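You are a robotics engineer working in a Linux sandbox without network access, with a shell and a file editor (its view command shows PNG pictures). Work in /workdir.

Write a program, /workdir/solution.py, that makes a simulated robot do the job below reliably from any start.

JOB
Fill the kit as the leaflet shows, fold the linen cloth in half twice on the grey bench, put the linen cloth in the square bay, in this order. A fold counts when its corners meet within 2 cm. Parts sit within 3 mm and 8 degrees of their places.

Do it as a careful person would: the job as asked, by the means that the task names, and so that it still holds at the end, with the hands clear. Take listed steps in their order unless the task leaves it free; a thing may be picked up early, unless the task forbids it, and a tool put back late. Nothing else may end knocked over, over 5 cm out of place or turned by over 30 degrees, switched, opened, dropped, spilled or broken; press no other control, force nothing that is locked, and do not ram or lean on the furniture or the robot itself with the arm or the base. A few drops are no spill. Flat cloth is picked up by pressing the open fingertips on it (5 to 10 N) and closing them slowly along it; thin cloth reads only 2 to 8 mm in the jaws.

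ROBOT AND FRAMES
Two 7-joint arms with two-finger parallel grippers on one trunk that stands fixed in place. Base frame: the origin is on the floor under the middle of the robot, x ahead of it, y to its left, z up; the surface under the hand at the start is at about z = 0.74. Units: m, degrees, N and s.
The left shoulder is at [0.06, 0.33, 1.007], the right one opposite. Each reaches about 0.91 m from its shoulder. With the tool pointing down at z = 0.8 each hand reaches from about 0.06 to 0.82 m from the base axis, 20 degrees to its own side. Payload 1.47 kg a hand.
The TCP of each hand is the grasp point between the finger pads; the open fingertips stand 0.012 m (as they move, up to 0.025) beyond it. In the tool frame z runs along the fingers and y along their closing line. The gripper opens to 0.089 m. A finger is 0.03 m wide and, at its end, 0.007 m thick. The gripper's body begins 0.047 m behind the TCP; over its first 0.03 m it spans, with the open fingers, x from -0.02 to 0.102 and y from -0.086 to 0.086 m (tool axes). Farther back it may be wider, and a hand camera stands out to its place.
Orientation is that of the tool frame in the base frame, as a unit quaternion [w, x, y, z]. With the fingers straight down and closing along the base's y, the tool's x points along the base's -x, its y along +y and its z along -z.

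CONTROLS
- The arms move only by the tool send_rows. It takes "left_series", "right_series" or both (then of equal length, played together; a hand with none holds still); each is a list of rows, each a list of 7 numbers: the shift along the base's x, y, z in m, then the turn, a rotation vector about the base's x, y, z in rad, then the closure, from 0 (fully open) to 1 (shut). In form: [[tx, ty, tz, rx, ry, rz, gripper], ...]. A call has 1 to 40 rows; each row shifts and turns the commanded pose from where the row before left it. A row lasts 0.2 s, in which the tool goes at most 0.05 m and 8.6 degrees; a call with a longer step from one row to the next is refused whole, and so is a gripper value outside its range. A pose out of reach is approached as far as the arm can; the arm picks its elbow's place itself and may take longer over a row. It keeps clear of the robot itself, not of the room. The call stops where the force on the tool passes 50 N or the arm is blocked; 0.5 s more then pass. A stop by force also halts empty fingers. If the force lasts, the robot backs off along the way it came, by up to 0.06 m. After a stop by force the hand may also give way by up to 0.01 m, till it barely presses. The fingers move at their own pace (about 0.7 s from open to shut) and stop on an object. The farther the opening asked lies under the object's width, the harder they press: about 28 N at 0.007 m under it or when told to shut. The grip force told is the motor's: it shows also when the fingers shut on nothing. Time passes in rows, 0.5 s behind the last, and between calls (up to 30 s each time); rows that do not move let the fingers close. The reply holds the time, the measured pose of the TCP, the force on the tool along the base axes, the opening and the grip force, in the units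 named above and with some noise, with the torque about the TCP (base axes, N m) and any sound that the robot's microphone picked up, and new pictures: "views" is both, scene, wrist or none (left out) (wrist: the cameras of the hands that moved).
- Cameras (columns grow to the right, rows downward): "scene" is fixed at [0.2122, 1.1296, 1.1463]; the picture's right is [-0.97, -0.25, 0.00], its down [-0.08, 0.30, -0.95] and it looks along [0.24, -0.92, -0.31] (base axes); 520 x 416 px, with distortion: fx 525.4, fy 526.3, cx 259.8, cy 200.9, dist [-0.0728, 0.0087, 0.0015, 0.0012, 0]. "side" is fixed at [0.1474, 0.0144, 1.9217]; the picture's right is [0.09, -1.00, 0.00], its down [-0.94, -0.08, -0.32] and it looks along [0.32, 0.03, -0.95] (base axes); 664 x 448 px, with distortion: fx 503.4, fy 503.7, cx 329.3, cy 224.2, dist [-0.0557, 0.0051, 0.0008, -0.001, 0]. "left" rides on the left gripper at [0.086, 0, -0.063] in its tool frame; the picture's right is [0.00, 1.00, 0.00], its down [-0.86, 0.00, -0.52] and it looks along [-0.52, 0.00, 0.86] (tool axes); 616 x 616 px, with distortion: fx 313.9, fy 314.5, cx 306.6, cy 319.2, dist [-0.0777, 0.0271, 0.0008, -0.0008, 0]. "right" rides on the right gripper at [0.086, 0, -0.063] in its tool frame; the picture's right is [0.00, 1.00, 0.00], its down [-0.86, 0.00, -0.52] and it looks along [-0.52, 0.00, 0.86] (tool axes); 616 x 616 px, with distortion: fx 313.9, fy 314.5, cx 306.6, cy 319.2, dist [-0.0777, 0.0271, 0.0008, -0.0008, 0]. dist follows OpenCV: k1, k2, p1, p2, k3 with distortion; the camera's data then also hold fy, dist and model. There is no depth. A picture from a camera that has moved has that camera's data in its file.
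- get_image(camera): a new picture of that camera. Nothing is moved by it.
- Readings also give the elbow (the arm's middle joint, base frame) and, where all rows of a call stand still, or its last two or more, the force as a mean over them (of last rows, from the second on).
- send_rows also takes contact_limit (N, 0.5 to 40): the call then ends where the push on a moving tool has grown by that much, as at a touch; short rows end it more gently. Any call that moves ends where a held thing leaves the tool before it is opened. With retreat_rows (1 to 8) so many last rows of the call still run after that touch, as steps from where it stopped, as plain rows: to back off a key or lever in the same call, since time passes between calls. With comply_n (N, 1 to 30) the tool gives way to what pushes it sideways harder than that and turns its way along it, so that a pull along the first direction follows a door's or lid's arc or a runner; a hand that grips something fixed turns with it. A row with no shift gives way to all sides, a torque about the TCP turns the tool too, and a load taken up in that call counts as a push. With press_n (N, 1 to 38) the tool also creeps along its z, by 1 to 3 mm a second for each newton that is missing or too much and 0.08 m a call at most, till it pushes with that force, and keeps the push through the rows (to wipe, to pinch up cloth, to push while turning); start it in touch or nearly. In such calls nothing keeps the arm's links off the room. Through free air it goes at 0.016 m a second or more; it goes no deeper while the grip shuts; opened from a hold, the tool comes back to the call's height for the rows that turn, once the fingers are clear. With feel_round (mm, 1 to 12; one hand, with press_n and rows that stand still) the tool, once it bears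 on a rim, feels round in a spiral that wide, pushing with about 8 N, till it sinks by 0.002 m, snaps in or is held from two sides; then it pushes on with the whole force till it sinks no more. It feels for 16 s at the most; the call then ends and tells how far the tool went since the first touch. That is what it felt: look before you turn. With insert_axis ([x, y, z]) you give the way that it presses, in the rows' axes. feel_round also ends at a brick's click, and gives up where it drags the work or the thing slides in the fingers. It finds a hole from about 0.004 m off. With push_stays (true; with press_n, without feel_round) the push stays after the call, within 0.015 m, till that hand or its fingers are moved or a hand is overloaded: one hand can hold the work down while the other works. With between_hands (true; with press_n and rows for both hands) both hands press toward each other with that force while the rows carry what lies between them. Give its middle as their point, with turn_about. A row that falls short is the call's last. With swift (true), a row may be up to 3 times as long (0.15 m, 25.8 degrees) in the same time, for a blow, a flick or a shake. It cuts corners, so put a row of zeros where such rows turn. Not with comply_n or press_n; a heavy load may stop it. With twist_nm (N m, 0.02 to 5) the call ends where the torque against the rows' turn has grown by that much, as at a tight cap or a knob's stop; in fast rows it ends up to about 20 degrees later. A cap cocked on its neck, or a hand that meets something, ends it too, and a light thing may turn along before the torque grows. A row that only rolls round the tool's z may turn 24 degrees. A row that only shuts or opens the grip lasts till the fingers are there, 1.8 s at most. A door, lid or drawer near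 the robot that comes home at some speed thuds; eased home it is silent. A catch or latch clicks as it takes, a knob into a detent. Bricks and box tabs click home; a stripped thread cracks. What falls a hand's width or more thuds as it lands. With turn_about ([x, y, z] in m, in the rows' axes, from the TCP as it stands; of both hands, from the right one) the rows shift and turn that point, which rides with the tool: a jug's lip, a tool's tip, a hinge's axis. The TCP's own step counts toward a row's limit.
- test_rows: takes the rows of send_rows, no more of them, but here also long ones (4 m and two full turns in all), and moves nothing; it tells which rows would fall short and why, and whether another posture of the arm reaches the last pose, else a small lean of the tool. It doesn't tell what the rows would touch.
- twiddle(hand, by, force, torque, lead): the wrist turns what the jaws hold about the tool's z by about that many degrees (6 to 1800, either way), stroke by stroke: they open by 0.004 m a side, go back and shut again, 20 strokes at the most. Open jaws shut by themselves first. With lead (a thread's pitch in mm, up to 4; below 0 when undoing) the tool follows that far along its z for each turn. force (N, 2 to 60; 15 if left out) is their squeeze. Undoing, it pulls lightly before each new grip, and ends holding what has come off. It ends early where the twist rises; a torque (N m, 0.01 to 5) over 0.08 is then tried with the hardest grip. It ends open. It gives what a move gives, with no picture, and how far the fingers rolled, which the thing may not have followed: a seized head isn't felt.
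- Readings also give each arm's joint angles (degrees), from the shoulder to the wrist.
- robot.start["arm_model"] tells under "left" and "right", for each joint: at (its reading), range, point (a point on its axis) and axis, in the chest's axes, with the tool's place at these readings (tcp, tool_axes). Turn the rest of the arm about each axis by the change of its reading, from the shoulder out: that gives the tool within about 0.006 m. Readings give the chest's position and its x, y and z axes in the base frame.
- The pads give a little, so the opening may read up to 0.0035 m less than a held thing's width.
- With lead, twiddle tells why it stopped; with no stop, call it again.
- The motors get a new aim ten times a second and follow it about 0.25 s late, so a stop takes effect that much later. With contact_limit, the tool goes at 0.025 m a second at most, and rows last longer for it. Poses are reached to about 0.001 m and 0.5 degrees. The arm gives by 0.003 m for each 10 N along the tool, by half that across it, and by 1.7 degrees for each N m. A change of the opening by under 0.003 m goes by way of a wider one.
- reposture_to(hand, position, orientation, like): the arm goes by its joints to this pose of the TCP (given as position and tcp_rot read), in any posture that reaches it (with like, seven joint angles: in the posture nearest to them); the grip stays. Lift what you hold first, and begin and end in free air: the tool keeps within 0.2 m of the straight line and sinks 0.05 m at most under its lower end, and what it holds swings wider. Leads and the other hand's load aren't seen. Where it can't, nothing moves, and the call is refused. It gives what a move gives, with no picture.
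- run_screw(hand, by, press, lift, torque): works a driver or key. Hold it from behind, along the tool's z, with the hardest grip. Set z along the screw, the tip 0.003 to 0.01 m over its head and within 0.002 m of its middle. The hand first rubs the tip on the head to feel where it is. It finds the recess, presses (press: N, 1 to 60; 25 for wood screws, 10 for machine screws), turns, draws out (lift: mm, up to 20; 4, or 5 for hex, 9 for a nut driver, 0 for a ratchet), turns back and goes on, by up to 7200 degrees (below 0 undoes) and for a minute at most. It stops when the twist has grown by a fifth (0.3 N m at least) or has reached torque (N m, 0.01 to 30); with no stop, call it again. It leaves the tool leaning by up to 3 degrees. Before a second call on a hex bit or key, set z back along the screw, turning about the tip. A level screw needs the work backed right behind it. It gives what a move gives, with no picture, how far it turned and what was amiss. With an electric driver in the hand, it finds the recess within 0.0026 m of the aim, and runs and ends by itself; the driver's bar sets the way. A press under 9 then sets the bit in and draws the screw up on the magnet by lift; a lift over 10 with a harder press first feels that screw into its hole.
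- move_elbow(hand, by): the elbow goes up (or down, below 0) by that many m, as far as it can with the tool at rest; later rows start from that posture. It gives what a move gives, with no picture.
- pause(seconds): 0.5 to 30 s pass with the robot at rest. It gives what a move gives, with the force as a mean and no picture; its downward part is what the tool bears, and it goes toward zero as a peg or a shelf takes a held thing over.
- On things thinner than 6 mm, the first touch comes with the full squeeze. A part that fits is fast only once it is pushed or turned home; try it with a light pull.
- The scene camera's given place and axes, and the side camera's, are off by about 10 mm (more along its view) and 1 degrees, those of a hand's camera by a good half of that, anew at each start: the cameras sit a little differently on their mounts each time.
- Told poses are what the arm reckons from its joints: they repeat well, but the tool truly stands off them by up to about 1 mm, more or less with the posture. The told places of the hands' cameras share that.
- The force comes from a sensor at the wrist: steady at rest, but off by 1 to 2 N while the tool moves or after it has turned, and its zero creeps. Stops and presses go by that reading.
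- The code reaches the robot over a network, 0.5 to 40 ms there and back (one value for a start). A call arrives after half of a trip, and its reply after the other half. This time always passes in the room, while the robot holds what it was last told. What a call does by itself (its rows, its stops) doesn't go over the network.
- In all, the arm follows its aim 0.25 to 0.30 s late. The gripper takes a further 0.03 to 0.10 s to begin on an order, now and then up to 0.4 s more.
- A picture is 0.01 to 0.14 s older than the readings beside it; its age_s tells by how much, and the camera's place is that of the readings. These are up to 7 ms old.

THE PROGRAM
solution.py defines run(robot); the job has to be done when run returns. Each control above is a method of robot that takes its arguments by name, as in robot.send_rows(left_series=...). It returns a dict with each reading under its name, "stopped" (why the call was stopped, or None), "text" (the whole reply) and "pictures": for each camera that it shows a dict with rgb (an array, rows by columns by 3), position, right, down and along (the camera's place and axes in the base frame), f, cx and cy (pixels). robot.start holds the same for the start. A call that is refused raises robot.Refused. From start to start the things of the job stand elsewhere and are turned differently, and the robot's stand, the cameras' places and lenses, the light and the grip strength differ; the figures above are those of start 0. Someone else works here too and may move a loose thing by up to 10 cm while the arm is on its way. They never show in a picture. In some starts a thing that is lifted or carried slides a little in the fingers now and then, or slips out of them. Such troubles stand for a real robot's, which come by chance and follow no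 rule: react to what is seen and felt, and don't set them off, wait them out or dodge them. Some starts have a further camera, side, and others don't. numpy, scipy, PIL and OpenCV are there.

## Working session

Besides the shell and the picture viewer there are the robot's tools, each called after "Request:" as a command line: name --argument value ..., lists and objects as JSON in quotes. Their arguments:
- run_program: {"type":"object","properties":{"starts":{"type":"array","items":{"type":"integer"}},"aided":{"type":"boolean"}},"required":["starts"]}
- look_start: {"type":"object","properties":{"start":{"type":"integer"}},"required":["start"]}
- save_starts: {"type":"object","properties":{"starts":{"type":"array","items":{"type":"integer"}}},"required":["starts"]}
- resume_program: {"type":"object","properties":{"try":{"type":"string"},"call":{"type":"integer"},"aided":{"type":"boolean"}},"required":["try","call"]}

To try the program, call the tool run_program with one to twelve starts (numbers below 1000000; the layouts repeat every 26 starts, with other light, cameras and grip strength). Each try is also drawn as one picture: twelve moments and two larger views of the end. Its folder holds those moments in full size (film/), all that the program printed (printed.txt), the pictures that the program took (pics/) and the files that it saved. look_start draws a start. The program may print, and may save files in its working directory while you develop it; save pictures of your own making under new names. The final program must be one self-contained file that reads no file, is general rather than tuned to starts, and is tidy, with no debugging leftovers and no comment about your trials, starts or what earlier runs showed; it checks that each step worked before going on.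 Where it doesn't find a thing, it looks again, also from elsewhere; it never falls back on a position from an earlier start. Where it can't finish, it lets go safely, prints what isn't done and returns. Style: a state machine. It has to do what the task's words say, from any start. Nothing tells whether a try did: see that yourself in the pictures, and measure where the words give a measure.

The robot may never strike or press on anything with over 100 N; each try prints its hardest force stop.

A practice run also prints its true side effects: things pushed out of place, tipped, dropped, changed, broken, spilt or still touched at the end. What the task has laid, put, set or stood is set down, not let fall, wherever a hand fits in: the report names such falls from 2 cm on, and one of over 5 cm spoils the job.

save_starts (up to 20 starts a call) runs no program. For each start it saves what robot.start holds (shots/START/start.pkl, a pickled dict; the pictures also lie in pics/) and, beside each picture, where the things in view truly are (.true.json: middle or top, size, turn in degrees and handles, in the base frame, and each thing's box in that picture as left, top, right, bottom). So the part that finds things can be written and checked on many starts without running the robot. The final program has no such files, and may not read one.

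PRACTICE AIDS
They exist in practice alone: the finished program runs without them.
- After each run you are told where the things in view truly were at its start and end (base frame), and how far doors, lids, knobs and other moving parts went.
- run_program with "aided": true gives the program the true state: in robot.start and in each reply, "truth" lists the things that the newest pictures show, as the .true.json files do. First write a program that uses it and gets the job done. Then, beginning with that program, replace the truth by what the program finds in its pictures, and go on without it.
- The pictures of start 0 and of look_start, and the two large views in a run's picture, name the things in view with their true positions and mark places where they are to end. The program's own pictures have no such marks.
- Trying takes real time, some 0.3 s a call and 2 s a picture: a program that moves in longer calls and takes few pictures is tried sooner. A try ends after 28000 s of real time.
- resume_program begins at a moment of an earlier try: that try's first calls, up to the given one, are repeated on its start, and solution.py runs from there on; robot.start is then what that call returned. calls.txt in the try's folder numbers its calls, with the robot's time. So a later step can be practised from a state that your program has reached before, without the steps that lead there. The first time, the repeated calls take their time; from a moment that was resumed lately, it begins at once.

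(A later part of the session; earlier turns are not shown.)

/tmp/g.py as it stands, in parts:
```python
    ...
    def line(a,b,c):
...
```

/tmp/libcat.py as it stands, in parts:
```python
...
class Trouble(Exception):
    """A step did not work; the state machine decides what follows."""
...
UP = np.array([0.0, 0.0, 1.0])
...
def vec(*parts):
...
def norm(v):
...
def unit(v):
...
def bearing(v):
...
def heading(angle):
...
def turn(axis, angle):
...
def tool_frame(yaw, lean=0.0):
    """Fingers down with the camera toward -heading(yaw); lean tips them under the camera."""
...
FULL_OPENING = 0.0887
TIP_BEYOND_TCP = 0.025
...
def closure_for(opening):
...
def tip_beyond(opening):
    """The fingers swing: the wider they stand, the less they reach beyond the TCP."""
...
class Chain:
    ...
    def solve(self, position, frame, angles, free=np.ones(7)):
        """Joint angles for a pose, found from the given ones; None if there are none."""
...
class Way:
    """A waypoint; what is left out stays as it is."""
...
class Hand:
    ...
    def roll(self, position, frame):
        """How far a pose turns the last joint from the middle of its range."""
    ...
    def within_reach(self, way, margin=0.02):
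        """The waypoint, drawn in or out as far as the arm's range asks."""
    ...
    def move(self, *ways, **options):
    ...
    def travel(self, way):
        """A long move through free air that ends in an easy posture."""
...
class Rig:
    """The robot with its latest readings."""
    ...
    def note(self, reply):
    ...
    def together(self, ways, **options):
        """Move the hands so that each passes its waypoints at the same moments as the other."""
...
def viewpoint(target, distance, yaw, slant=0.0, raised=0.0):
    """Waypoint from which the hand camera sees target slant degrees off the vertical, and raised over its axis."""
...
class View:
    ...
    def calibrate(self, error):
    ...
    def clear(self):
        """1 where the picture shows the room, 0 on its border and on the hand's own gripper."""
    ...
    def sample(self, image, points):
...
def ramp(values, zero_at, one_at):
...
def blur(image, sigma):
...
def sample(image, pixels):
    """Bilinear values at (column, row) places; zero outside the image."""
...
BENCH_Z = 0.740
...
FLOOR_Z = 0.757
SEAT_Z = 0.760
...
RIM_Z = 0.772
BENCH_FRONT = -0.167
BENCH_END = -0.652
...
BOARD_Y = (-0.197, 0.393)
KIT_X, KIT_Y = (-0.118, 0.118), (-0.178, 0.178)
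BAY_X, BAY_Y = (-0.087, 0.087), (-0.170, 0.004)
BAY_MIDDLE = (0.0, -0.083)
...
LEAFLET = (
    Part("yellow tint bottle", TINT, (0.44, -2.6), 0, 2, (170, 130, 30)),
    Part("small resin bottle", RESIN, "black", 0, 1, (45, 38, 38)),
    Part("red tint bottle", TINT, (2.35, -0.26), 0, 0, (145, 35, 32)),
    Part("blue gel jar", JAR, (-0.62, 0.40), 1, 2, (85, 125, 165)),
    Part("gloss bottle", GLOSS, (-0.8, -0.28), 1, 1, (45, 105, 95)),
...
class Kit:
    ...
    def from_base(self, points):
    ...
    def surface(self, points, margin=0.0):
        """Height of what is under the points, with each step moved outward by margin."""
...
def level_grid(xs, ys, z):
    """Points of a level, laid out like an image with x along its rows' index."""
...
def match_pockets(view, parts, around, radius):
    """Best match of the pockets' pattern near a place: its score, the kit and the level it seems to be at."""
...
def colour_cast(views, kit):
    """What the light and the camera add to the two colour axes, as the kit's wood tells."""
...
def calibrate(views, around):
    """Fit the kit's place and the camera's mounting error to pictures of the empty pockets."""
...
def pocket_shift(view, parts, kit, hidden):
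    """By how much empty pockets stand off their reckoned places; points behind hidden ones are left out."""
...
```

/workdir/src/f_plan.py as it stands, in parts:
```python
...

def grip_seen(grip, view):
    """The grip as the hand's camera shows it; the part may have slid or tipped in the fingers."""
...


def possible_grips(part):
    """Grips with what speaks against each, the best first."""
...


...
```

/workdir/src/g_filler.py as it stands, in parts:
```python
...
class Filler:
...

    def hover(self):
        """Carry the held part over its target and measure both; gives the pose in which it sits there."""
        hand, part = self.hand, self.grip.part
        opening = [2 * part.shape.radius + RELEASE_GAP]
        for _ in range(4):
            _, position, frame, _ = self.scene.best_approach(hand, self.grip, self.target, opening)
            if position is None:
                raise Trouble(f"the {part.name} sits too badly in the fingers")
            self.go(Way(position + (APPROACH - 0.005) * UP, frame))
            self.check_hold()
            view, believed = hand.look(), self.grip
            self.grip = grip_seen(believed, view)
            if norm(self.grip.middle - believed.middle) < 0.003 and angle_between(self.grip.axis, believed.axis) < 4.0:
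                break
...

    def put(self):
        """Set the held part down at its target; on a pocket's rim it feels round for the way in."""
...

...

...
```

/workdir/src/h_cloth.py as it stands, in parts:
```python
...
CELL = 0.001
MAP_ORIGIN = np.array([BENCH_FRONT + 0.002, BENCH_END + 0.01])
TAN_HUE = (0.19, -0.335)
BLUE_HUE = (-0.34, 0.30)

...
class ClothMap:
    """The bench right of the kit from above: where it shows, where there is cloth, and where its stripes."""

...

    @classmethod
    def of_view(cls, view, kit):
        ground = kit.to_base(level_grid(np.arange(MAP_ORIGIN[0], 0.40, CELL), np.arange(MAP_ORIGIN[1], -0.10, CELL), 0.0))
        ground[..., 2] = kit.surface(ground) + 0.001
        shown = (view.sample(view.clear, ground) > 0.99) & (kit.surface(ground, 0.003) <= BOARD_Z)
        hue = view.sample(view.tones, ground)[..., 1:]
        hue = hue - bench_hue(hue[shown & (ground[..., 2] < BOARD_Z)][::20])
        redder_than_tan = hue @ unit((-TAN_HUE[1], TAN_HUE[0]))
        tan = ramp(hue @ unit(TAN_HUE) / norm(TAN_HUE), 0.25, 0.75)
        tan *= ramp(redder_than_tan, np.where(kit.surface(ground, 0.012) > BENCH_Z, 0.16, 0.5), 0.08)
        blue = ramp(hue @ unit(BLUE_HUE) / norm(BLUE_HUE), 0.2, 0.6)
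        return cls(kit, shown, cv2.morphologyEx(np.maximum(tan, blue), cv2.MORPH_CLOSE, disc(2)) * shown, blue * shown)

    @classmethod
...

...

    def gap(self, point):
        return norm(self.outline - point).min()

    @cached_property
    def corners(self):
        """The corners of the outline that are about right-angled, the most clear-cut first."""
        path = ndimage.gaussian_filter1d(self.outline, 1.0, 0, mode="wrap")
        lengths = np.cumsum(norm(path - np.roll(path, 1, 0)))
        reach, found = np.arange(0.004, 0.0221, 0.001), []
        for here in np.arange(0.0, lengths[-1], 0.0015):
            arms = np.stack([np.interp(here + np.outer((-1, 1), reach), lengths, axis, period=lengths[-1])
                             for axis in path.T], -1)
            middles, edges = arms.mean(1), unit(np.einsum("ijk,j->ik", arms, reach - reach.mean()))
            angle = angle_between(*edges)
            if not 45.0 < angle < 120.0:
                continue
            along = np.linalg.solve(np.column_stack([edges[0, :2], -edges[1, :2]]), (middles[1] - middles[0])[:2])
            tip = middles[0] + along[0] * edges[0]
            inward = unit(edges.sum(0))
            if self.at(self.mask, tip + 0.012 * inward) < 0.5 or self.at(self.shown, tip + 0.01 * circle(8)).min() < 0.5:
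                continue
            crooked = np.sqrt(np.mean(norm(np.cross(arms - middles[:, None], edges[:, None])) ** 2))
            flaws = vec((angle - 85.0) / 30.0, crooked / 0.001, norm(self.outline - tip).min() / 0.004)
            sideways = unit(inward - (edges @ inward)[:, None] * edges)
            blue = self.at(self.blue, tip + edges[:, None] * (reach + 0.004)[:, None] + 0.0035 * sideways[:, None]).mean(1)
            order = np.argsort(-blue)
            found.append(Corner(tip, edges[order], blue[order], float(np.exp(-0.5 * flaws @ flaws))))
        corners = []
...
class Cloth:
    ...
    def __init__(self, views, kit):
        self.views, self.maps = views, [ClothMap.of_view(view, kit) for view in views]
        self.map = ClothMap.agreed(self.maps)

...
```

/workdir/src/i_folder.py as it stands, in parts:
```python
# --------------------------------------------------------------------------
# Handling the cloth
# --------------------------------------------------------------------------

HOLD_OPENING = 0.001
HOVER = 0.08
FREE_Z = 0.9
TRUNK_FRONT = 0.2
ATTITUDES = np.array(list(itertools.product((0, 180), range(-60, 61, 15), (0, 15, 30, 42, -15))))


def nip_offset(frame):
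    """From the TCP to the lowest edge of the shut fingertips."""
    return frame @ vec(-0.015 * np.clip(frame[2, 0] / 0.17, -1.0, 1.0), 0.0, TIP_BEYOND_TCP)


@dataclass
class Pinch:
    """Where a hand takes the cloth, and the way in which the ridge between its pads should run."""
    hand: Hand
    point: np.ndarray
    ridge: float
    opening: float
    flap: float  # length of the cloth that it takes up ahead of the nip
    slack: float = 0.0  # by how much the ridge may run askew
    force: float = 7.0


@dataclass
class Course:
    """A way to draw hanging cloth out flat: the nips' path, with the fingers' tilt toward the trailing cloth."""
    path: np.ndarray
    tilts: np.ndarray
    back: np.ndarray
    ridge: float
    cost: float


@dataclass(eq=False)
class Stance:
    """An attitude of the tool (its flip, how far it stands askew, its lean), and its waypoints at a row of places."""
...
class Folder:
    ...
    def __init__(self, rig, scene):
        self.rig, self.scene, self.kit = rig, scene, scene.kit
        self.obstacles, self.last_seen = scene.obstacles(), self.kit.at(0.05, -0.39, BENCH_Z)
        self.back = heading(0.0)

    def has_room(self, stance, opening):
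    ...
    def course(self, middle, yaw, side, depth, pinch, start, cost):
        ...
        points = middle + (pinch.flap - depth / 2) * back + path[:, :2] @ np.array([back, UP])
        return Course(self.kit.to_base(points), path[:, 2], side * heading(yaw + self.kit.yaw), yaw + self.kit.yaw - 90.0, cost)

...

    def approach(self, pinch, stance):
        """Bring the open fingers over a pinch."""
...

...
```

View /workdir/v/a.png

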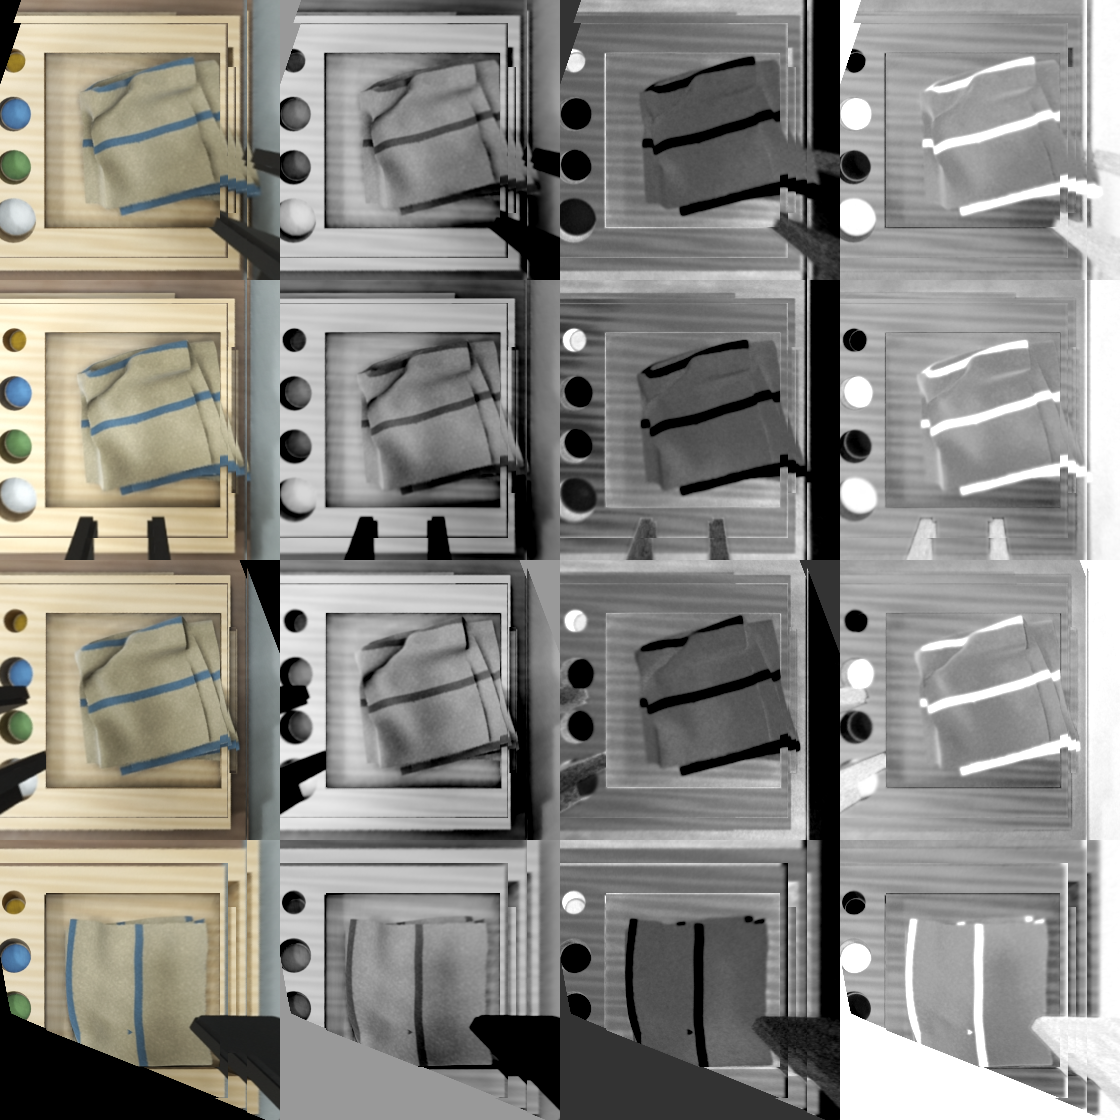

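```bash
cd /workdir; cp -r src /tmp/src_old; python3 - <<'E'
import re
def sub(path, old, new, count=1):
    s=open(path).read(); assert old in s, (path, old[:50]); open(path,'w').write(s.replace(old,new,count))
# --- kit: no in-hand vision
s=open('src/f_plan.py').read(); a=s.index('def grip_seen'); b=s.index('def possible_grips'); open('src/f_plan.py','w').write(s[:a]+s[b:])
s=open('src/g_filler.py').read(); a=s.index('    def hover(self):'); b=s.index('    def put(self):')
open('src/g_filler.py','w').write(s[:a]+'''    def hover(self):
        """Carry the held part over its target and measure the pockets anew; gives the pose in which it sits there."""
        hand, part = self.hand, self.grip.part
        _, position, frame, _ = self.scene.best_approach(hand, self.grip, self.target, [2 * part.shape.radius + RELEASE_GAP])
        if position is None:
            raise Trouble(f"no way to set the {part.name} down")
        self.go(Way(position + (APPROACH - 0.005) * UP, frame))
        self.check_hold()
        view = hand.look()
        hidden = [self.grip.held(view.tool_position, view.tool_frame), *self.scene.placements.values()]
        return position + pocket_shift(view, [p for p in LEAFLET if p not in self.seated], self.kit, [p.skin() for p in hidden]), frame

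'''+s[b:])
# --- cloth maps
h='src/h_cloth.py'
sub(h,'''    @classmethod
    def of_view(cls, view, kit):
        ground = kit.to_base(level_grid(np.arange(MAP_ORIGIN[0], 0.40, CELL), np.arange(MAP_ORIGIN[1], -0.10, CELL), 0.0))
        ground[..., 2]''','''    @classmethod
    def of_bench(cls, view, kit):
        ground = kit.to_base(MAP_GRID)
        ground[..., 2]''')
sub(h,'''MAP_ORIGIN = np.array([BENCH_FRONT + 0.002, BENCH_END + 0.01])
''','''MAP_ORIGIN = np.array([BENCH_FRONT + 0.002, BENCH_END + 0.01])
MAP_GRID = level_grid(np.arange(MAP_ORIGIN[0], 0.42, CELL), np.arange(MAP_ORIGIN[1], BAY_Y[1] + 0.006, CELL), 0.0)
''')
sub(h,'''    @classmethod
    def agreed(''','''    @classmethod
    def of_bay(cls, view, kit):
        """The cloth is less red than wood that is as dark."""
        ground, (x, y, _) = kit.to_base(MAP_GRID + (FLOOR_Z + 0.004) * UP), np.moveaxis(MAP_GRID, -1, 0)
        shown = (view.sample(view.clear, ground) > 0.99) & (abs(x) < KIT_X[1]) & (y > KIT_Y[0])
        if not shown.any():
            raise Trouble("the bay does not show")
        warmth = view.sample(view.tones, ground) @ np.float32([0.3, 1.0, 0.0])
        cloth = ramp(np.percentile(warmth[shown], 80) - blur(warmth, 1.0), 0.05, 0.11)
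        return cls(kit, shown, cv2.morphologyEx(cloth * shown, cv2.MORPH_OPEN, disc(4)), np.zeros_like(cloth))

    @classmethod
    def agreed(''')
sub(h,'''    def gap(self, point):
        return norm(self.outline - point).min()
''','''    def gap(self, point):
        return norm((self.outline - point)[:, :2]).min()

    def lies_flat(self, box, depth, width, slack):
        """Whether the cloth fills its box, and that is of this size, or larger by slack at the most."""
        spare = vec(box.depth - depth, box.width - width)
        return self.area > 0.9 * box.depth * box.width and spare.min() > -0.015 and np.all(spare < slack)

    def quadrangle(self, box):
        """Where the lines through the four sides meet, in order round the cloth."""
        lines = []
        for quarter in range(4):
            outward, along = (turn(UP, 90.0 * quarter) @ side for side in (box.back, box.across))
            depth, width = (box.width, box.depth) if quarter % 2 else (box.depth, box.width)
            u, v = ((self.outline - box.middle) @ np.array([along, outward]).T).T
            side = (abs(u) < 0.36 * width) & (v > depth / 2 - 0.04)
            offset, slope = least_squares(lambda line: 1000.0 * (line[0] + line[1] * u[side] - v[side]),
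                                          (depth / 2, 0.0), loss="soft_l1").x
            lines.append(vec((outward - slope * along)[:2], offset))
        pairs = np.stack([lines, np.roll(lines, 1, 0)], 1)
        return box.middle + np.linalg.solve(pairs[..., :2], pairs[..., 2:])[..., 0] @ np.eye(3)[:2]

    def has_moved(self, later, around):
        """Whether a later map shows the outline elsewhere near a place."""
        near = self.outline[(norm(self.outline - around) < 0.1) & (later.at(later.shown, self.outline) > 0.99)]
        return len(near) > 50 and np.percentile([later.gap(point) for point in near[::5]], 35) > 0.007
''')
sub(h,'ClothMap.of_view(view, kit)','ClothMap.of_bench(view, kit)')
sub(h,'''"""The bench right of the kit from above: where''','''"""The bay and the bench right of it from above: where''')
# --- folder
f='src/i_folder.py'
s=open(f).read(); a=s.index('    def approach(self, pinch, stance):')
open(f,'w').write(s[:a]+'''    def rise(self, hand, closure=None):
        hand.move(Way(vec(hand.position[:2], max(hand.position[2], FREE_Z)), closure=closure))

    def approach(self, pinch, stance):
        """Bring the fingers over a pinch."""
        hand = pinch.hand
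        self.rise(hand, closure_for(pinch.opening))
        if hand is self.rig.left and self.kit.from_base(hand.position)[1] > KIT_Y[1]:
            hand.travel(Way(vec(LEFT_STANDBY, LOOK_Z), tool_frame(-200.0)))
        hand.move(hand.within_reach(stance.way(0, FREE_Z - stance.ways[0].position[2]), 0.008), stance.way(0, HOVER))

    def withdraw_left(self):
        hand = self.rig.left
        if self.kit.from_base(hand.position)[1] < KIT_Y[1]:
            hand.move(Way(hand.position + 0.04 * UP + 0.04 * heading(bearing(hand.shoulder - hand.position))))
            hand.travel(Way(vec(LEFT_STANDBY, LOOK_Z), tool_frame(-200.0)))
            hand.move(parked(hand, self.kit))

    def check_unmoved(self, pinch):
        """Raise if the cloth no longer lies as it did; a second doubt in a row is put down to the camera's slant."""
        try:
            moved = self.cloth.map.has_moved(ClothMap.of_bench(pinch.hand.look(), self.kit), pinch.point)
        except Trouble:
            moved = True
        self.doubted = moved and not self.doubted
        if self.doubted:
            raise Trouble("the cloth has moved")

    def check_held(self, hands):
        if not all(holds_cloth(hand) for hand in hands):
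            raise Trouble("the cloth is not in the fingers")

    def take(self, pinch, stance):
        """Press the open fingertips on the cloth and close them slowly along it."""
        down = stance.way(0, 0.005, step=0.015)
        down.position += (TIP_BEYOND_TCP - tip_beyond(pinch.opening)) * down.frame[:, 2]
        pinch.hand.move(down)
        if pinch.snap:
            closing = [Way(rows=8), Way(closure=closure_for(pinch.snap), rows=int((pinch.opening - pinch.snap) / 0.003)),
                       Way(rows=2), Way(closure=1.0)]
        else:
            closing = [Way(rows=4), Way(closure=closure_for(HOLD_OPENING), rows=int(pinch.opening / 0.0035))]
        pinch.hand.move(*closing, Way(rows=3), press_n=pinch.force, insert_axis=[0.0, 0.0, -1.0])
        self.check_held([pinch.hand])

    def lay(self, plan):
        """Pinch the cloth, lift it, draw it out along the course, and stroke the pinched ridges down."""
        if plan.course is None:
            raise Trouble("the hands cannot get at the cloth")
        hands, stands = [pinch.hand for pinch in plan.pinches], list(zip(plan.pinches, plan.takes))[::-1]
        for stand in stands:
            self.approach(*stand)
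        if len(hands) == 2:
            self.check_unmoved(plan.pinches[1])
        for stand in stands:
            self.take(*stand)
        self.rig.together({hand: [take.way(0, HOVER, step=0.015), carry.way(0, step=0.02), Way(rows=5)]
                           for hand, take, carry in zip(hands, plan.takes, plan.carries)})
        self.check_held(hands)
        self.back, self.last_seen = plan.course.back, plan.course.middle
        self.rig.together({hand: [replace(way, step=0.015) for way in carry.ways[1:-1]]
                           for hand, carry in zip(hands, plan.carries)})
        self.rig.together({hand: [Way(closure=closure_for(plan.pinches[0].opening), rows=3), Way(rows=2),
                                  carry.way(-1, step=0.008), Way(rows=2), carry.way(-1, HOVER, step=0.02)]
                           for hand, carry in zip(hands, plan.carries)})
        self.withdraw_left()

    def slide(self, strokes):
        """Press shut fingers on the cloth and draw it along; each stroke is a hand, a point and a shift."""
        stands = []
        for hand, point, shift in strokes:
            pinch = Pinch(hand, vec(point[:2], self.kit.surface(point)), bearing(shift) + 90.0, 0.004, slack=60.0)
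            points = pinch.point + np.array([np.zeros(3), HOVER * UP, shift])
            stances = [stance for stance in self.stances(pinch, points, pinch.ridge, [np.eye(3)] * 3)
                       if self.has_room(stance, pinch.opening)]
            if not stances:
                raise Trouble("the hands cannot get at the cloth")
            stands.append((pinch, min(stances, key=lambda stance: stance.cost + abs(stance.attitude[2]) / 10.0)))
        for pinch, stance in stands:
            self.approach(pinch, stance)
            pinch.hand.move(stance.way(0, 0.004, step=0.015))
        self.rig.together({hand: [Way(rows=8), Way(hand.position + shift, step=0.003), Way(rows=3)] for hand, _, shift in strokes},
                          press_n=6.0, insert_axis=[0.0, 0.0, -1.0])
        self.rig.together({hand: [Way(hand.position + HOVER * UP, step=0.02)] for hand, _, _ in strokes})
        self.withdraw_left()

    def look(self):
        """See the cloth from three sides; where it does not show, the next look goes elsewhere."""
        hand, views, yaws = self.rig.right, [], (-110.0, -180.0, -250.0)
        place, self.last_seen = self.last_seen, self.kit.at(*next(self.areas), BENCH_Z)
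        self.rise(hand, 0.0)
        for yaw in yaws if hand.roll(hand.position, hand.frame) > 0 else yaws[::-1]:
            way = hand.within_reach(viewpoint(self.on_free_bench(place, 0.15), 0.32, yaw, 15.0, 12.0))
            hand.move(way) if views else hand.travel(way)
            views.append(hand.look())
        self.cloth = Cloth(views, self.kit)
        self.last_seen = self.cloth.map.middle
        if norm(self.on_free_bench(self.last_seen, 0.15) - self.on_free_bench(place, 0.15)) > 0.09:
            raise Trouble("the cloth lies at the edge of the pictures")

    def on_free_bench(self, point, margin):
        """The nearest place on the bench right of the kit that lies this far from its ends."""
        x, y, _ = self.kit.from_base(point)
        return self.kit.at(np.clip(x, BENCH_FRONT + margin / 2, 0.25), np.clip(y, BENCH_END + margin, BOARD_Y[0] - margin / 2), BENCH_Z)

    def is_open(self):
        return self.cloth.map.lies_flat(self.cloth.map.box(self.back), CLOTH_SIDE, CLOTH_SIDE, 0.03)

    def is_folded_once(self):
        return self.cloth.map.lies_flat(self.cloth.map.box(self.back), CLOTH_SIDE / 2, CLOTH_SIDE, (0.016, 0.024))

    def corner_pinch(self, hand, corner, edge, sign):
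        along, across = corner.edges[edge], corner.edges[1 - edge]
        point = corner.tip + 0.017 * along + 0.014 * across
        return Pinch(hand, vec(point[:2], self.kit.surface(point)), bearing(sign * along), 0.035, 0.03, 45.0)

    def neighbour_corners(self):
        """Pinches at the two corners that most likely end one edge, or None."""
        def joining_edge(corner, other):
            if corner.striped:
                return int(not other.striped)
            return int(np.argmax(corner.edges @ (other.tip - corner.tip)))

        best, least = None, 0.12
        for pair in itertools.combinations(self.cloth.corners[:6], 2):
            merit = np.prod([corner.score if corner.striped else 0.55 * corner.score ** 3 for corner in pair])
            if merit > least and 0.09 < norm(pair[0].tip - pair[1].tip) < CLOTH_SIDE + 0.015:
                best, least = sorted(pair, key=lambda corner: norm(corner.tip - self.rig.left.shoulder)), merit
        return best and [self.corner_pinch(self.rig.left, best[0], joining_edge(*best), 1),
                         self.corner_pinch(self.rig.right, best[1], joining_edge(*best[::-1]), -1)]

    def plan_opening(self, pinches):
        return self.plan(pinches, 0.23, self.courses(CLOTH_SIDE, CLOTH_SIDE, pinches[0]))

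    def draw_near(self, pinch):
        """Slide the corner of a pinch toward the left hand."""
        corner = min(self.cloth.corners, key=lambda corner: norm(corner.tip - pinch.point))
        point = corner.tip + 0.035 * corner.inward
        toward = self.kit.at(BENCH_FRONT + 0.06, BOARD_Y[0] - 0.06, BENCH_Z) - vec(point[:2], BENCH_Z)
        self.slide([(self.rig.right, point, min(0.06, norm(toward)) * unit(toward))])

    def drape(self, point, ridge):
        """Lift the cloth by one point and draw it out lengthwise, so that other corners come to lie free."""
        pinch = Pinch(self.rig.right, vec(point[:2], self.kit.surface(point)), ridge, 0.035, 0.03, 60.0)
        courses = list(self.courses(1.25 * CLOTH_SIDE, 0.8 * CLOTH_SIDE, pinch))
        self.lay(min((self.plan([replace(pinch, ridge=ridge + flip)], 0.0, courses) for flip in (0.0, 180.0)),
                     key=lambda plan: plan.cost))

    def drape_by_corner(self):
        """Drape the cloth by a clear-cut corner that lies far from its middle."""
        cloth = self.cloth
        corner = max(cloth.corners, key=lambda corner: corner.score * norm(corner.tip - cloth.map.middle) ** 2, default=None)
        if corner is None:
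            self.drape(cloth.map.middle, 0.0)
        else:
            self.drape(corner.tip + 0.022 * corner.inward, bearing(corner.inward) + 90.0)

    def square(self):
        """Laid cloth is askew; stretch its shorter diagonal, by a little more since it springs back."""
        corners = self.cloth.map.quadrangle(self.cloth.map.box(self.back))
        short, long = sorted((corners[0::2], corners[1::2]), key=lambda ends: norm(ends[0] - ends[1]))
        stretch = min(0.04, (norm(long[0] - long[1]) - norm(short[0] - short[1])) / np.sqrt(2.0) + 0.015)
        left, right = sorted(short, key=lambda corner: norm(corner - self.rig.left.shoulder))
        self.slide([(hand, corner - 0.05 * outward, stretch / 2 * outward) for hand, corner, outward in
                    ((self.rig.right, right, unit(right - left)), (self.rig.left, left, unit(left - right)))])

    def fold_once(self):
        """Lift the open cloth by its middle line and lay it with the half that trailed on top."""
        box, points = self.cloth.map.box(self.back), []
        for end in (-1.0, 1.0):
            local = (self.cloth.map.outline - box.at(0.0, end)) @ np.array([box.back, end * box.across]).T
            back = np.median(local[(local[:, 0] > 0.05) & (abs(local[:, 1] + 0.03) < 0.015), 0]) - CLOTH_SIDE / 2
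            across = np.median(local[(abs(local[:, 0] - back) < 0.02) & (local[:, 1] > -0.05), 1]) - 0.012
            points.append(box.at(0.0, end) + back * box.back + across * end * box.across)
        left, right = sorted(points, key=lambda point: norm(point - self.rig.left.shoulder))
        pinches = [Pinch(hand, point, bearing(right - left), 0.04, 0.02) for hand, point in ((self.rig.left, left), (self.rig.right, right))]
        side = int(np.sign(np.cross(right - left, box.back)[2]))
        self.lay(self.plan(pinches, norm(right - left), self.courses(CLOTH_SIDE / 2, CLOTH_SIDE, pinches[0], side)))

    def draw(self, end, back, path):
        """Lead the right hand's nip through distances short of an end, heights over it and tilts."""
        ways = []
        for distance, height, tilt in path:
            frame = turn(np.cross(back, UP), tilt) @ tool_frame(bearing(back) - 90.0)
            ways.append(Way(end + distance * back + height * UP - nip_offset(frame), frame, step=0.015))
        self.rig.right.move(ways[0], Way(rows=4), *ways[1:])
        self.check_held([self.rig.right])

    def fold_twice(self):
        """Lift both layers by their middle, lay them, and let them rest on the lower finger; tells if the fold is true."""
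        hand, box, back = self.rig.right, self.cloth.map.box(self.back), heading(self.kit.yaw - 90.0)
        pinch = Pinch(hand, box.middle, bearing(box.back * -np.sign(box.back[0])), 0.088, force=10.0, snap=0.03)
        stance = min(self.stances(pinch, [pinch.point], pinch.ridge, [np.eye(3)]), default=None,
                     key=lambda stance: stance.cost + stance.attitude[0])
        if stance is None:
            raise Trouble("the hand cannot get at the cloth")
        self.approach(pinch, stance)
        self.check_unmoved(pinch)
        self.take(pinch, stance)
        hand.move(Way(hand.position + HOVER * UP, step=0.015))
        end = self.kit.at(*FOLD_END, BENCH_Z)
        self.last_seen = end + CLOTH_SIDE / 4 * back
        self.draw(end, back, FOLD_PATH)
        nipped, closing = hand.position, hand.frame[:, 1] * np.sign(hand.frame[:, 1] @ back)
        hand.move(Way(nipped + REST_OPENING / 2 * closing, closure=closure_for(REST_OPENING), rows=6), Way(rows=10))
        packet = ClothMap.of_bench(hand.look(), self.kit)
        hand.move(Way(nipped, closure=closure_for(0.006), rows=6), Way(closure=1.0), Way(rows=2))
        self.check_held([hand])
        return self.is_packet(packet, end, back)

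    def is_packet(self, packet, end, back):
        """Whether no layer stands out from the twice folded cloth."""
        along, across = ((packet.outline - end) @ np.array([back, np.cross(back, UP)]).T).T
        return along.max() < 0.14 and np.ptp(across[along > along.max() - 0.05]) < 0.17

    def stow(self):
        """Lift the folded cloth by its crease and draw it into the bay."""
        hand = self.rig.right
        self.draw(self.kit.at(*FOLD_END, BENCH_Z), heading(self.kit.yaw - 90.0), LIFT_PATH)
        self.draw(self.kit.at(*BAY_END, FLOOR_Z), heading(self.kit.yaw), BAY_PATH)
        drawn_back = hand.position - 0.06 * hand.frame[:, 2]
        hand.move(Way(closure=closure_for(0.02), rows=4), Way(rows=2), Way(drawn_back, step=0.008), Way(drawn_back + 0.05 * UP))

    def look_into_bay(self):
        hand = self.rig.right
        self.rise(hand, 0.0)
        hand.move(hand.within_reach(viewpoint(self.kit.at(*BAY_MIDDLE, FLOOR_Z), 0.25, -150.0, 10.0, 12.0)))
        return ClothMap.of_bay(hand.look(), self.kit)

    def is_stowed(self, packet):
        """Whether the cloth in the bay lies within it and is still folded."""
        places = self.kit.from_base(packet.outline)[:, :2]
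        inside = np.all(abs(places - BAY_MIDDLE) < BAY_X[1] + 0.008)
        return inside and packet.lies_flat(packet.box(heading(self.kit.yaw)), CLOTH_SIDE / 2, CLOTH_SIDE / 2, 0.03)

    def let_go(self):
        """Lower the cloth to the bench if it is held, open the fingers and lift the hands clear."""
        left, right = self.rig.left, self.rig.right
        hands = (right, left) if holds_cloth(left) and not holds_cloth(right) else (left, right)
        for hand in hands:
            if hand is hands[1] and holds_cloth(hand):
                self.last_seen = self.on_free_bench(hand.position, 0.16)
                if hand.position[2] > RIM_Z + 0.03:
                    over = vec(self.last_seen[:2], max(hand.position[2], FREE_Z + 0.05))
                    hand.move(Way(vec(hand.position[:2], over[2])), hand.within_reach(Way(over, hand.frame), 0.008))
                    hand.move(Way(vec(hand.position[:2], BENCH_Z + 0.04), step=0.01), contact_limit=5.0)
            hand.move(Way(closure=min(hand.closure, closure_for(0.035)), rows=3), Way(rows=2))
            self.rise(hand)
            if hand is left:
                self.withdraw_left()


''')
sub(f,'''ATTITUDES = np.array(list(itertools.product((0, 180), range(-60, 61, 15), (0, 15, 30, 42, -15))))
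''','''LEFT_STANDBY = (0.36, 0.2)
REST_OPENING = 0.035
ATTITUDES = np.array(list(itertools.product((0, 180), range(-60, 61, 15), (0, 15, 30, 42, -15))))
CLOTH_AREAS = ((0.05, -0.38), (0.2, -0.3), (0.2, -0.5), (-0.05, -0.5), (-0.05, -0.28))

# Ends of the nip's paths in the kit's frame, and the paths as distances short of them, heights and tilts.
FOLD_END, BAY_END = (0.0, -0.30), (-0.033, BAY_MIDDLE[1])
FOLD_PATH = ((0.23, 0.17, 35), (0.21, 0.12, 35), (0.158, 0.08, 35), (0.105, 0.057, 35), (0.053, 0.033, 35),
             (0.0, 0.013, 35), (0.0, 0.008, 35))
LIFT_PATH = ((0.02, 0.068, 20), (0.06, 0.2, 0))
BAY_PATH = ((0.175, 0.17, 20), (0.175, 0.12, 25), (0.13, 0.10, 30), (0.08, 0.07, 35), (0.035, 0.04, 35), (0.0, 0.013, 35))


def parked(hand, kit):
    """Where a hand waits out of the other's way."""
    place = vec(0.36, 0.5) if hand.side == "left" else kit.at(-0.03, -0.42, 0.0)[:2]
    return Way(vec(place, LOOK_Z), tool_frame(-180.0))


def holds_cloth(hand):
    return hand.closure > 0.95 and 0.0006 + FULL_OPENING * (1.0 - hand.closure) < hand.opening < 0.02
''')
sub(f,'''    flap: float  # length of the cloth that it takes up ahead of the nip
    slack: float = 0.0  # by how much the ridge may run askew
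    force: float = 7.0
''','''    flap: float = 0.0  # length of the cloth that it takes up ahead of the nip
    slack: float = 0.0  # by how much the ridge may run askew
    force: float = 7.0
    snap: float = 0.0  # opening from which the fingers shut at once, to catch a lower layer too
''')
sub(f,'''    ridge: float
    cost: float


@dataclass(eq=False)''','''    ridge: float
    middle: np.ndarray
    cost: float


@dataclass(eq=False)''')
sub(f,'''        return Course(self.kit.to_base(points), path[:, 2], side * heading(yaw + self.kit.yaw), yaw + self.kit.yaw - 90.0, cost)''',
'''        yaw += self.kit.yaw
        return Course(self.kit.to_base(points), path[:, 2], side * heading(yaw), yaw - 90.0, self.kit.to_base(middle), cost)''')
sub(f,'''        self.obstacles, self.last_seen = scene.obstacles(), self.kit.at(0.05, -0.39, BENCH_Z)
        self.back = heading(0.0)
''','''        self.obstacles, self.areas = scene.obstacles(), itertools.cycle(CLOTH_AREAS)
        self.cloth, self.last_seen = None, self.kit.at(*CLOTH_AREAS[0], BENCH_Z)
        self.back, self.doubted = heading(0.0), False
''')
sub(f,'HOVER = 0.08\n','HOVER = 0.08\nLOOK_Z = 1.06\n')
open('src/z_job.py','w').write('''# --------------------------------------------------------------------------
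# The job
# --------------------------------------------------------------------------

# For each hand: places (x, y, yaw) from which to look for the kit, and views (y on the kit, yaw) to calibrate by.
OVERLOOKS = {"left": ((0.42, 0.2, -200.0), (0.40, 0.05, -230.0), (0.45, 0.3, -160.0)),
             "right": ((0.45, 0.05, -150.0), (0.42, 0.15, -130.0), (0.45, -0.05, -170.0))}
CALIBRATION_LOOKS = {"left": ((0.15, -110.0), (0.02, -190.0), (0.16, -200.0), (0.09, -290.0)),
                     "right": ((0.09, -50.0), (0.09, -130.0), (0.09, -210.0))}


class State(Enum):
    SIGHT_RIGHT = auto()
    SIGHT_LEFT = auto()
    NEXT_PART = auto()
    SEARCH_PARTS = auto()
    INSPECT_PART = auto()
    PICK_PART = auto()
    PUT_PART = auto()
    RECOVER_PART = auto()
    CHECK_KIT = auto()
    FIND_CLOTH = auto()
    OPEN_CLOTH = auto()
    DRAPE_CLOTH = auto()
    SQUARE_CLOTH = auto()
    FOLD_ONCE = auto()
    FOLD_TWICE = auto()
    STOW_CLOTH = auto()
    CHECK_BAY = auto()
    RECOVER_CLOTH = auto()
    GIVE_UP = auto()
    END = auto()


# For each state: how often it may be entered (for each part), and what follows trouble in it.
RULES = {
    State.SIGHT_RIGHT: (6, State.SIGHT_RIGHT),
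    State.SIGHT_LEFT: (6, State.SIGHT_LEFT),
    State.NEXT_PART: (99, State.RECOVER_PART),
    State.SEARCH_PARTS: (14, State.RECOVER_PART),
    State.INSPECT_PART: (12, State.RECOVER_PART),
    State.PICK_PART: (10, State.RECOVER_PART),
    State.PUT_PART: (10, State.RECOVER_PART),
    State.RECOVER_PART: (20, State.RECOVER_PART),
    State.CHECK_KIT: (8, State.RECOVER_PART),
    State.FIND_CLOTH: (60, State.FIND_CLOTH),
    State.OPEN_CLOTH: (30, State.RECOVER_CLOTH),
    State.DRAPE_CLOTH: (15, State.RECOVER_CLOTH),
    State.SQUARE_CLOTH: (10, State.RECOVER_CLOTH),
    State.FOLD_ONCE: (10, State.RECOVER_CLOTH),
    State.FOLD_TWICE: (8, State.RECOVER_CLOTH),
    State.STOW_CLOTH: (6, State.RECOVER_CLOTH),
    State.CHECK_BAY: (10, State.RECOVER_CLOTH),
    State.RECOVER_CLOTH: (25, State.RECOVER_CLOTH),
    State.GIVE_UP: (1, State.END),
}


class Job:
    """The state machine: each state is the method of its name and returns the next state."""

    def __init__(self, robot):
        self.rig = Rig(robot)
        self.filler = self.folder = self.part = None
        self.squared = self.stowed = False
        self.nudges = 0
        self.visits, self.state = Counter(), State.SIGHT_RIGHT

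    def run(self):
        while self.state is not State.END:
            self.visits[self.state, self.part] += 1
            if self.visit > RULES[self.state][0]:
                self.state = State.GIVE_UP
            try:
                self.state = getattr(self, self.state.name.lower())()
            except Trouble as trouble:
                print(f"{self.state.name}: {trouble}")
                self.state = RULES[self.state][1]

    @property
    def visit(self):
        return self.visits[self.state, self.part]

    def sight(self, hand):
        """Find the kit with a hand's camera, and calibrate that on the empty pockets."""
        x, y, yaw = OVERLOOKS[hand.side][(self.visit - 1) % 3]
        hand.travel(Way(vec(x, y, LOOK_Z), tool_frame(yaw, 12.0)))
        views = [hand.look()]
        score, kit, _ = match_pockets(views[0], LEAFLET, (x, y), 0.3)
        if score < 0.55:
            raise Trouble("the kit does not show")
        for y, yaw in CALIBRATION_LOOKS[hand.side]:
            hand.move(hand.within_reach(viewpoint(kit.at(0.0, y, RIM_Z), 0.25, yaw, 25.0)))
            views.append(hand.look())
        kit, hand.mount_error = calibrate(views, kit.at(0.0, 0.09, 0.0))
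        hand.colour_cast = colour_cast(views, kit)
        return kit

    def sight_right(self):
        self.rig.left.travel(parked(self.rig.left, None))
        kit = self.sight(self.rig.right)
        self.rig.right.travel(parked(self.rig.right, kit))
        return State.SIGHT_LEFT

    def sight_left(self):
        self.filler = Filler(self.rig.left, Scene(self.rig, self.sight(self.rig.left)))
        return State.NEXT_PART

    def next_part(self):
        placements = self.filler.scene.placements
        self.part = next((part for part in LEAFLET if part not in self.filler.seated), None)
        if self.part is None:
            return State.CHECK_KIT
        placement = placements.get(self.part)
        if placement is None or (len(placements) < len(LEAFLET) and self.visits[State.SEARCH_PARTS, self.part] < 3):
            return State.SEARCH_PARTS
        plain = placement.tilt < 1.0 and placement.score > SURE_SCORE and not self.visits[State.PICK_PART, self.part]
        return State.PICK_PART if plain else State.INSPECT_PART

    def search_parts(self):
        self.filler.survey()
        return State.NEXT_PART

    def inspect_part(self):
        self.filler.inspect(self.part)
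        return State.NEXT_PART if self.part in self.filler.seated else State.PICK_PART

    def pick_part(self):
        self.filler.pick(self.part)
        return State.PUT_PART

    def put_part(self):
        self.filler.put()
        return State.NEXT_PART

    def recover_part(self):
        filler = self.filler
        filler.rise()
        if filler.grip and not filler.holds():
            filler.grip, filler.lost_at = None, filler.hand.position
        if not filler.grip:
            return State.NEXT_PART
        if self.visits[State.PUT_PART, self.part] % 2 == 0:
            filler.target = filler.parking(self.part)
        return State.PUT_PART

    def check_kit(self):
        if not self.filler.check_kit():
            return State.NEXT_PART
        self.filler.go(parked(self.rig.left, self.filler.kit))
        self.folder = Folder(self.rig, self.filler.scene)
        return State.END if self.stowed else State.FIND_CLOTH

    def find_cloth(self):
        self.folder.look()
        if self.folder.is_folded_once():
            return State.FOLD_TWICE
        if self.folder.is_open():
            return State.FOLD_ONCE if self.squared else State.SQUARE_CLOTH
        self.squared = False
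        return State.OPEN_CLOTH

    def open_cloth(self):
        pinches = self.folder.neighbour_corners()
        if pinches is None:
            return State.DRAPE_CLOTH
        plan = self.folder.plan_opening(pinches)
        if plan.course is not None:
            self.folder.lay(plan)
        elif self.nudges < 3:
            self.nudges += 1
            self.folder.draw_near(pinches[0])
        else:
            return State.DRAPE_CLOTH
        return State.FIND_CLOTH

    def drape_cloth(self):
        self.nudges = 0
        self.folder.drape_by_corner()
        return State.FIND_CLOTH

    def square_cloth(self):
        self.squared = True
        self.folder.square()
        return State.FIND_CLOTH

    def fold_once(self):
        self.folder.fold_once()
        return State.FIND_CLOTH

    def fold_twice(self):
        if not self.folder.fold_twice():
            raise Trouble("the corners do not meet")
        return State.STOW_CLOTH

    def stow_cloth(self):
        self.folder.stow()
        return State.CHECK_BAY

    def check_bay(self):
        packet = self.folder.look_into_bay()
        self.stowed = self.folder.is_stowed(packet)
        if not self.stowed:
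            self.folder.drape(packet.middle, 0.0)
            return State.FIND_CLOTH
        self.rig.right.travel(parked(self.rig.right, self.folder.kit))
        return State.CHECK_KIT

    def recover_cloth(self):
        self.folder.let_go()
        return State.FIND_CLOTH

    def give_up(self):
        print("Not done")
        return State.END


def run(robot):
    Job(robot).run()
''')
E
cat > dev/m0.py <<'F'
# cloth statistics
def mm(x): return np.round(np.asarray(x)*1000).astype(int).tolist()
def pairs():
    C=own(); return ' '.join(f'{i}{j}:{norm(C[i]-C[j])*1000:.0f}' for i in range(4) for j in range(i+1,4))
def spread(C): return norm(C[:,None]-C).max()
def pplan(p,kit):
    d=lambda s:','.join(map(str,s.attitude.tolist())); c=p.course
    return 'none' if c is None else f"c{p.cost:.1f} b{bearing(c.back):.0f} n{len(c.path)} "+' '.join(d(a)+'>'+d(b) for a,b in zip(p.takes,p.carries))
def wrapm(cls,name,before=None,after=None):
    f=getattr(cls,name)
    def g(self,*a,**k):
        if before: before(self,*a,**k)
        r=f(self,*a,**k)
        if after: after(self,r,*a,**k)
        return r
    setattr(cls,name,g)
def has(): return 'linen cloth' in TRUTH
def _looked(F,r):
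    m=F.cloth.map; b=m.box(F.back); s=f'  a{m.area/CLOTH_SIDE**2:.2f} {b.depth*1000:.0f}x{b.width*1000:.0f} f{m.area/b.depth/b.width:.2f}'
    if not has(): print(s); return
    C=own()
    if F.is_open():
        Q=m.quadrangle(b); Q=Q[[norm(Q-c).argmin() for c in C]]; sk=lambda C:(norm(C[0]-C[2])-norm(C[1]-C[3]))/2**.5*1000
        print(s,'skew %.0f true %.0f'%(sk(Q),sk(C)),'err',mm(norm(Q-C)),'gap',mm([m.gap(q) for q in Q]))
    elif 0.45<m.area/CLOTH_SIDE**2<0.6 and b.depth<0.17:
        u=unit(C[2]+C[3]-C[0]-C[1]); print(s,'along',mm([(C[0]-C[1])@u,(C[3]-C[2])@u]),'back',mm([(C[0]-C[1])@b.back,(C[3]-C[2])@b.back]),'z',mm(C[:,2]-0.741))
    else:
        print(s,' '.join(f"{'S' if k.striped else 'p'}{k.score:.2f}/c{norm(C-k.tip).argmin()}:{norm(C-k.tip).min()*1000:.0f}" for k in F.cloth.corners[:4]))
wrapm(Folder,'look',after=_looked)
JAW=[]
wrapm(Folder,'take',after=lambda F,r,p,s: JAW.append(round(p.hand.opening*1000,1)))
def _laid(F,r,p): print('  ',pplan(p,F.kit),JAW); JAW.clear()
wrapm(Folder,'lay',after=_laid)
def _pk(F,r,packet,end,back):
    along,across=((packet.outline-end)@np.array([back,np.cross(back,UP)]).T).T
    s=f'  packet {along.max()*1000:.0f}x{np.ptp(across[along>along.max()-0.05])*1000:.0f} {JAW} {F.rig.right.opening*1000:.1f}'; JAW.clear()
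    if has(): C=own(); s+=f' SPREAD {spread(C)*1000:.0f} back {mm((C-end)@back)} side {mm((C-end)@np.cross(back,UP))} z {mm(C[:,2]-0.741)}'
    print(s)
wrapm(Folder,'is_packet',after=_pk)
def _st(F,r,packet):
    b=packet.box(heading(F.kit.yaw)); P=F.kit.from_base(packet.outline)[:,:2]-BAY_MIDDLE
    s=f'  bay {r} {b.depth*1000:.0f}x{b.width*1000:.0f} f{packet.area/b.depth/b.width:.2f} {mm(P.min(0))} {mm(P.max(0))}'
    if has(): C=F.kit.from_base(own())-vec(BAY_MIDDLE,FLOOR_Z); s+=f' FINAL {spread(C)*1000:.0f} x {mm(C[:,0])} y {mm(C[:,1])} z {mm(C[:,2])}'
    print(s)
wrapm(Folder,'is_stowed',after=_st)
QUIET=('next_part','put_part','find_cloth','sight_left','sight_right','stow_cloth','check_bay')
def spy(job):
    for st in State:
        n=st.name.lower()
        if hasattr(job,n):
            def wrapf(f,n):
                def g():
                    TAG[0]=n+(' '+job.part.name if job.part else '')
                    if n not in QUIET: print(round(job.rig.state['t']),TAG[0])
                    return f()
                return g
            setattr(job,n,wrapf(getattr(job,n),n))
def main(robot,prepare=None):
    np.set_printoptions(precision=1)
    job=Job(robot); job.rig.note(robot.start)
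    if prepare: prepare(job)
    spy(job)
    try: job.run(); print('END',round(job.rig.state['t']))
    except Exception:
        import traceback; print(traceback.format_exc()[-900:])
    finally: dump()
def cloth_only(job,most=14):
    def sr():
        job.rig.left.travel(parked(job.rig.left,None)); kit=job.sight(job.rig.right); sc=Scene(job.rig,kit)
        print('CAL',repr((kit.middle.round(5).tolist(),round(float(kit.yaw),3),job.rig.right.mount_error.round(5).tolist(),job.rig.right.colour_cast.round(3).tolist())))
        for p in LEAFLET: sc.placements[p]=standing(p,kit.at(*p.pocket,SEAT_Z))
        job.folder=Folder(job.rig,sc); return State.FIND_CLOTH
    job.sight_right=sr; job.check_kit=lambda: State.END
    RULES[State.FIND_CLOTH]=(most,State.FIND_CLOTH)
F
cat > dev/m1.py <<'F'
def prep(job):
    cloth_only(job,8)
    def cb():
        job.folder.is_stowed(job.folder.look_into_bay()); return State.END
    def f2():
        job.folder.fold_twice(); return State.STOW_CLOTH
    job.check_bay=cb; job.fold_twice=f2
def run(robot): main(robot,prep)
F
./mk.sh dev/m0.py dev/m1.py; sed -i 's/ClothMap.of_view/ClothMap.of_bench/' off.py
cat > /tmp/a.py <<'F'
from off import *
for s in (0,1,2,3,4,5,6,7,9,16,22,24):
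    r=f'024_start{s}'; V=views(r,['cloth']); kit=kit_of(r); rig=V[0].rig
    F=Folder(rig,Scene(rig,kit)); F.cloth=Cloth(V[1:],kit); p=F.neighbour_corners(); C=np.array(V[1].truth['linen cloth']['own_corners'])
    print(s,p and [(norm(C-q.point).argmin(),round(norm(C-q.point).min()*1000)) for q in p], p and pplan(F.plan_opening(p),kit))
v=views('063_start0',['bay']); kit=kit_of('032_start0')
for w in v: m=ClothMap.of_bay(w,kit); print(m.box(heading(0)),m.area)
F
./py /tmp/a.py
```

```text
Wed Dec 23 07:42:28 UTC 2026
0 [(np.int64(3), 20), (np.int64(0), 25)] cost 2.5 back -180 n6 c0.0 end [ 0.09 -0.36] [((180, -15, 30), (180, 0, 30)), ((0, 0, 0), (0, 0, 0))]
1 [(np.int64(3), 19), (np.int64(0), 22)] cost 1.1 back -180 n6 c0.0 end [ 0.1  -0.36] [((180, 0, 30), (180, 0, 30)), ((0, 0, 0), (0, 0, 0))]
2 [(np.int64(3), 23), (np.int64(0), 25)] cost 1.8 back 12 n9 c1.5 end [-0.04 -0.4 ] [((180, 0, 15), (180, 0, 15)), ((0, 0, 0), (0, 0, 0))]
3 [(np.int64(3), 19), (np.int64(0), 26)] cost 1.1 back -180 n6 c0.0 end [ 0.1  -0.36] [((180, 0, 30), (180, 0, 30)), ((0, 0, 0), (0, 0, 0))]
4 [(np.int64(3), 20), (np.int64(0), 26)] cost 1.4 back -180 n6 c0.0 end [ 0.09 -0.36] [((180, 15, 30), (180, 15, 30)), ((0, 0, 0), (0, 0, 0))]
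5 [(np.int64(3), 21), (np.int64(0), 23)] cost 1.1 back -180 n6 c0.0 end [ 0.1  -0.36] [((180, 0, 30), (180, 0, 30)), ((0, 0, 0), (0, 0, 0))]
6 [(np.int64(3), 21), (np.int64(0), 24)] cost 2.7 back -168 n6 c0.5 end [ 0.12 -0.36] [((180, 0, 42), (180, 0, 42)), ((0, 0, 0), (0, 0, 0))]
7 [(np.int64(3), 23), (np.int64(0), 19)] cost 1.3 back -180 n6 c0.0 end [ 0.09 -0.36] [((180, 0, 30), (180, 0, 30)), ((0, 0, 0), (0, 0, 0))]
9 [(np.int64(3), 22), (np.int64(0), 26)] none
16 [(np.int64(3), 21), (np.int64(0), 26)] cost 3.0 back -180 n6 c0.0 end [ 0.09 -0.36] [((180, 15, 30), (180, 15, 42)), ((0, 0, 0), (0, 0, 0))]
22 [(np.int64(3), 21), (np.int64(0), 25)] none
24 [(np.int64(3), 22), (np.int64(0), 15)] cost 3.2 back -168 n6 c0.5 end [ 0.12 -0.36] [((180, -15, 42), (180, 0, 42)), ((0, 0, 0), (0, 0, 0))]
Box(middle=array([ 0.5198, -0.0275,  0.74  ]), back=array([0.9998, 0.0179, 0.    ]), depth=0.1664198637008667, width=0.1479228287935257) 0.021002
Box(middle=array([ 0.5198, -0.0265,  0.74  ]), back=array([0.9989, 0.047 , 0.    ]), depth=0.16293732821941376, width=0.1482124626636505) 0.020662
Box(middle=array([ 0.5208, -0.0258,  0.74  ]), back=array([0.9976, 0.0696, 0.    ]), depth=0.16541185975074768, width=0.14905627071857452) 0.020859
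```

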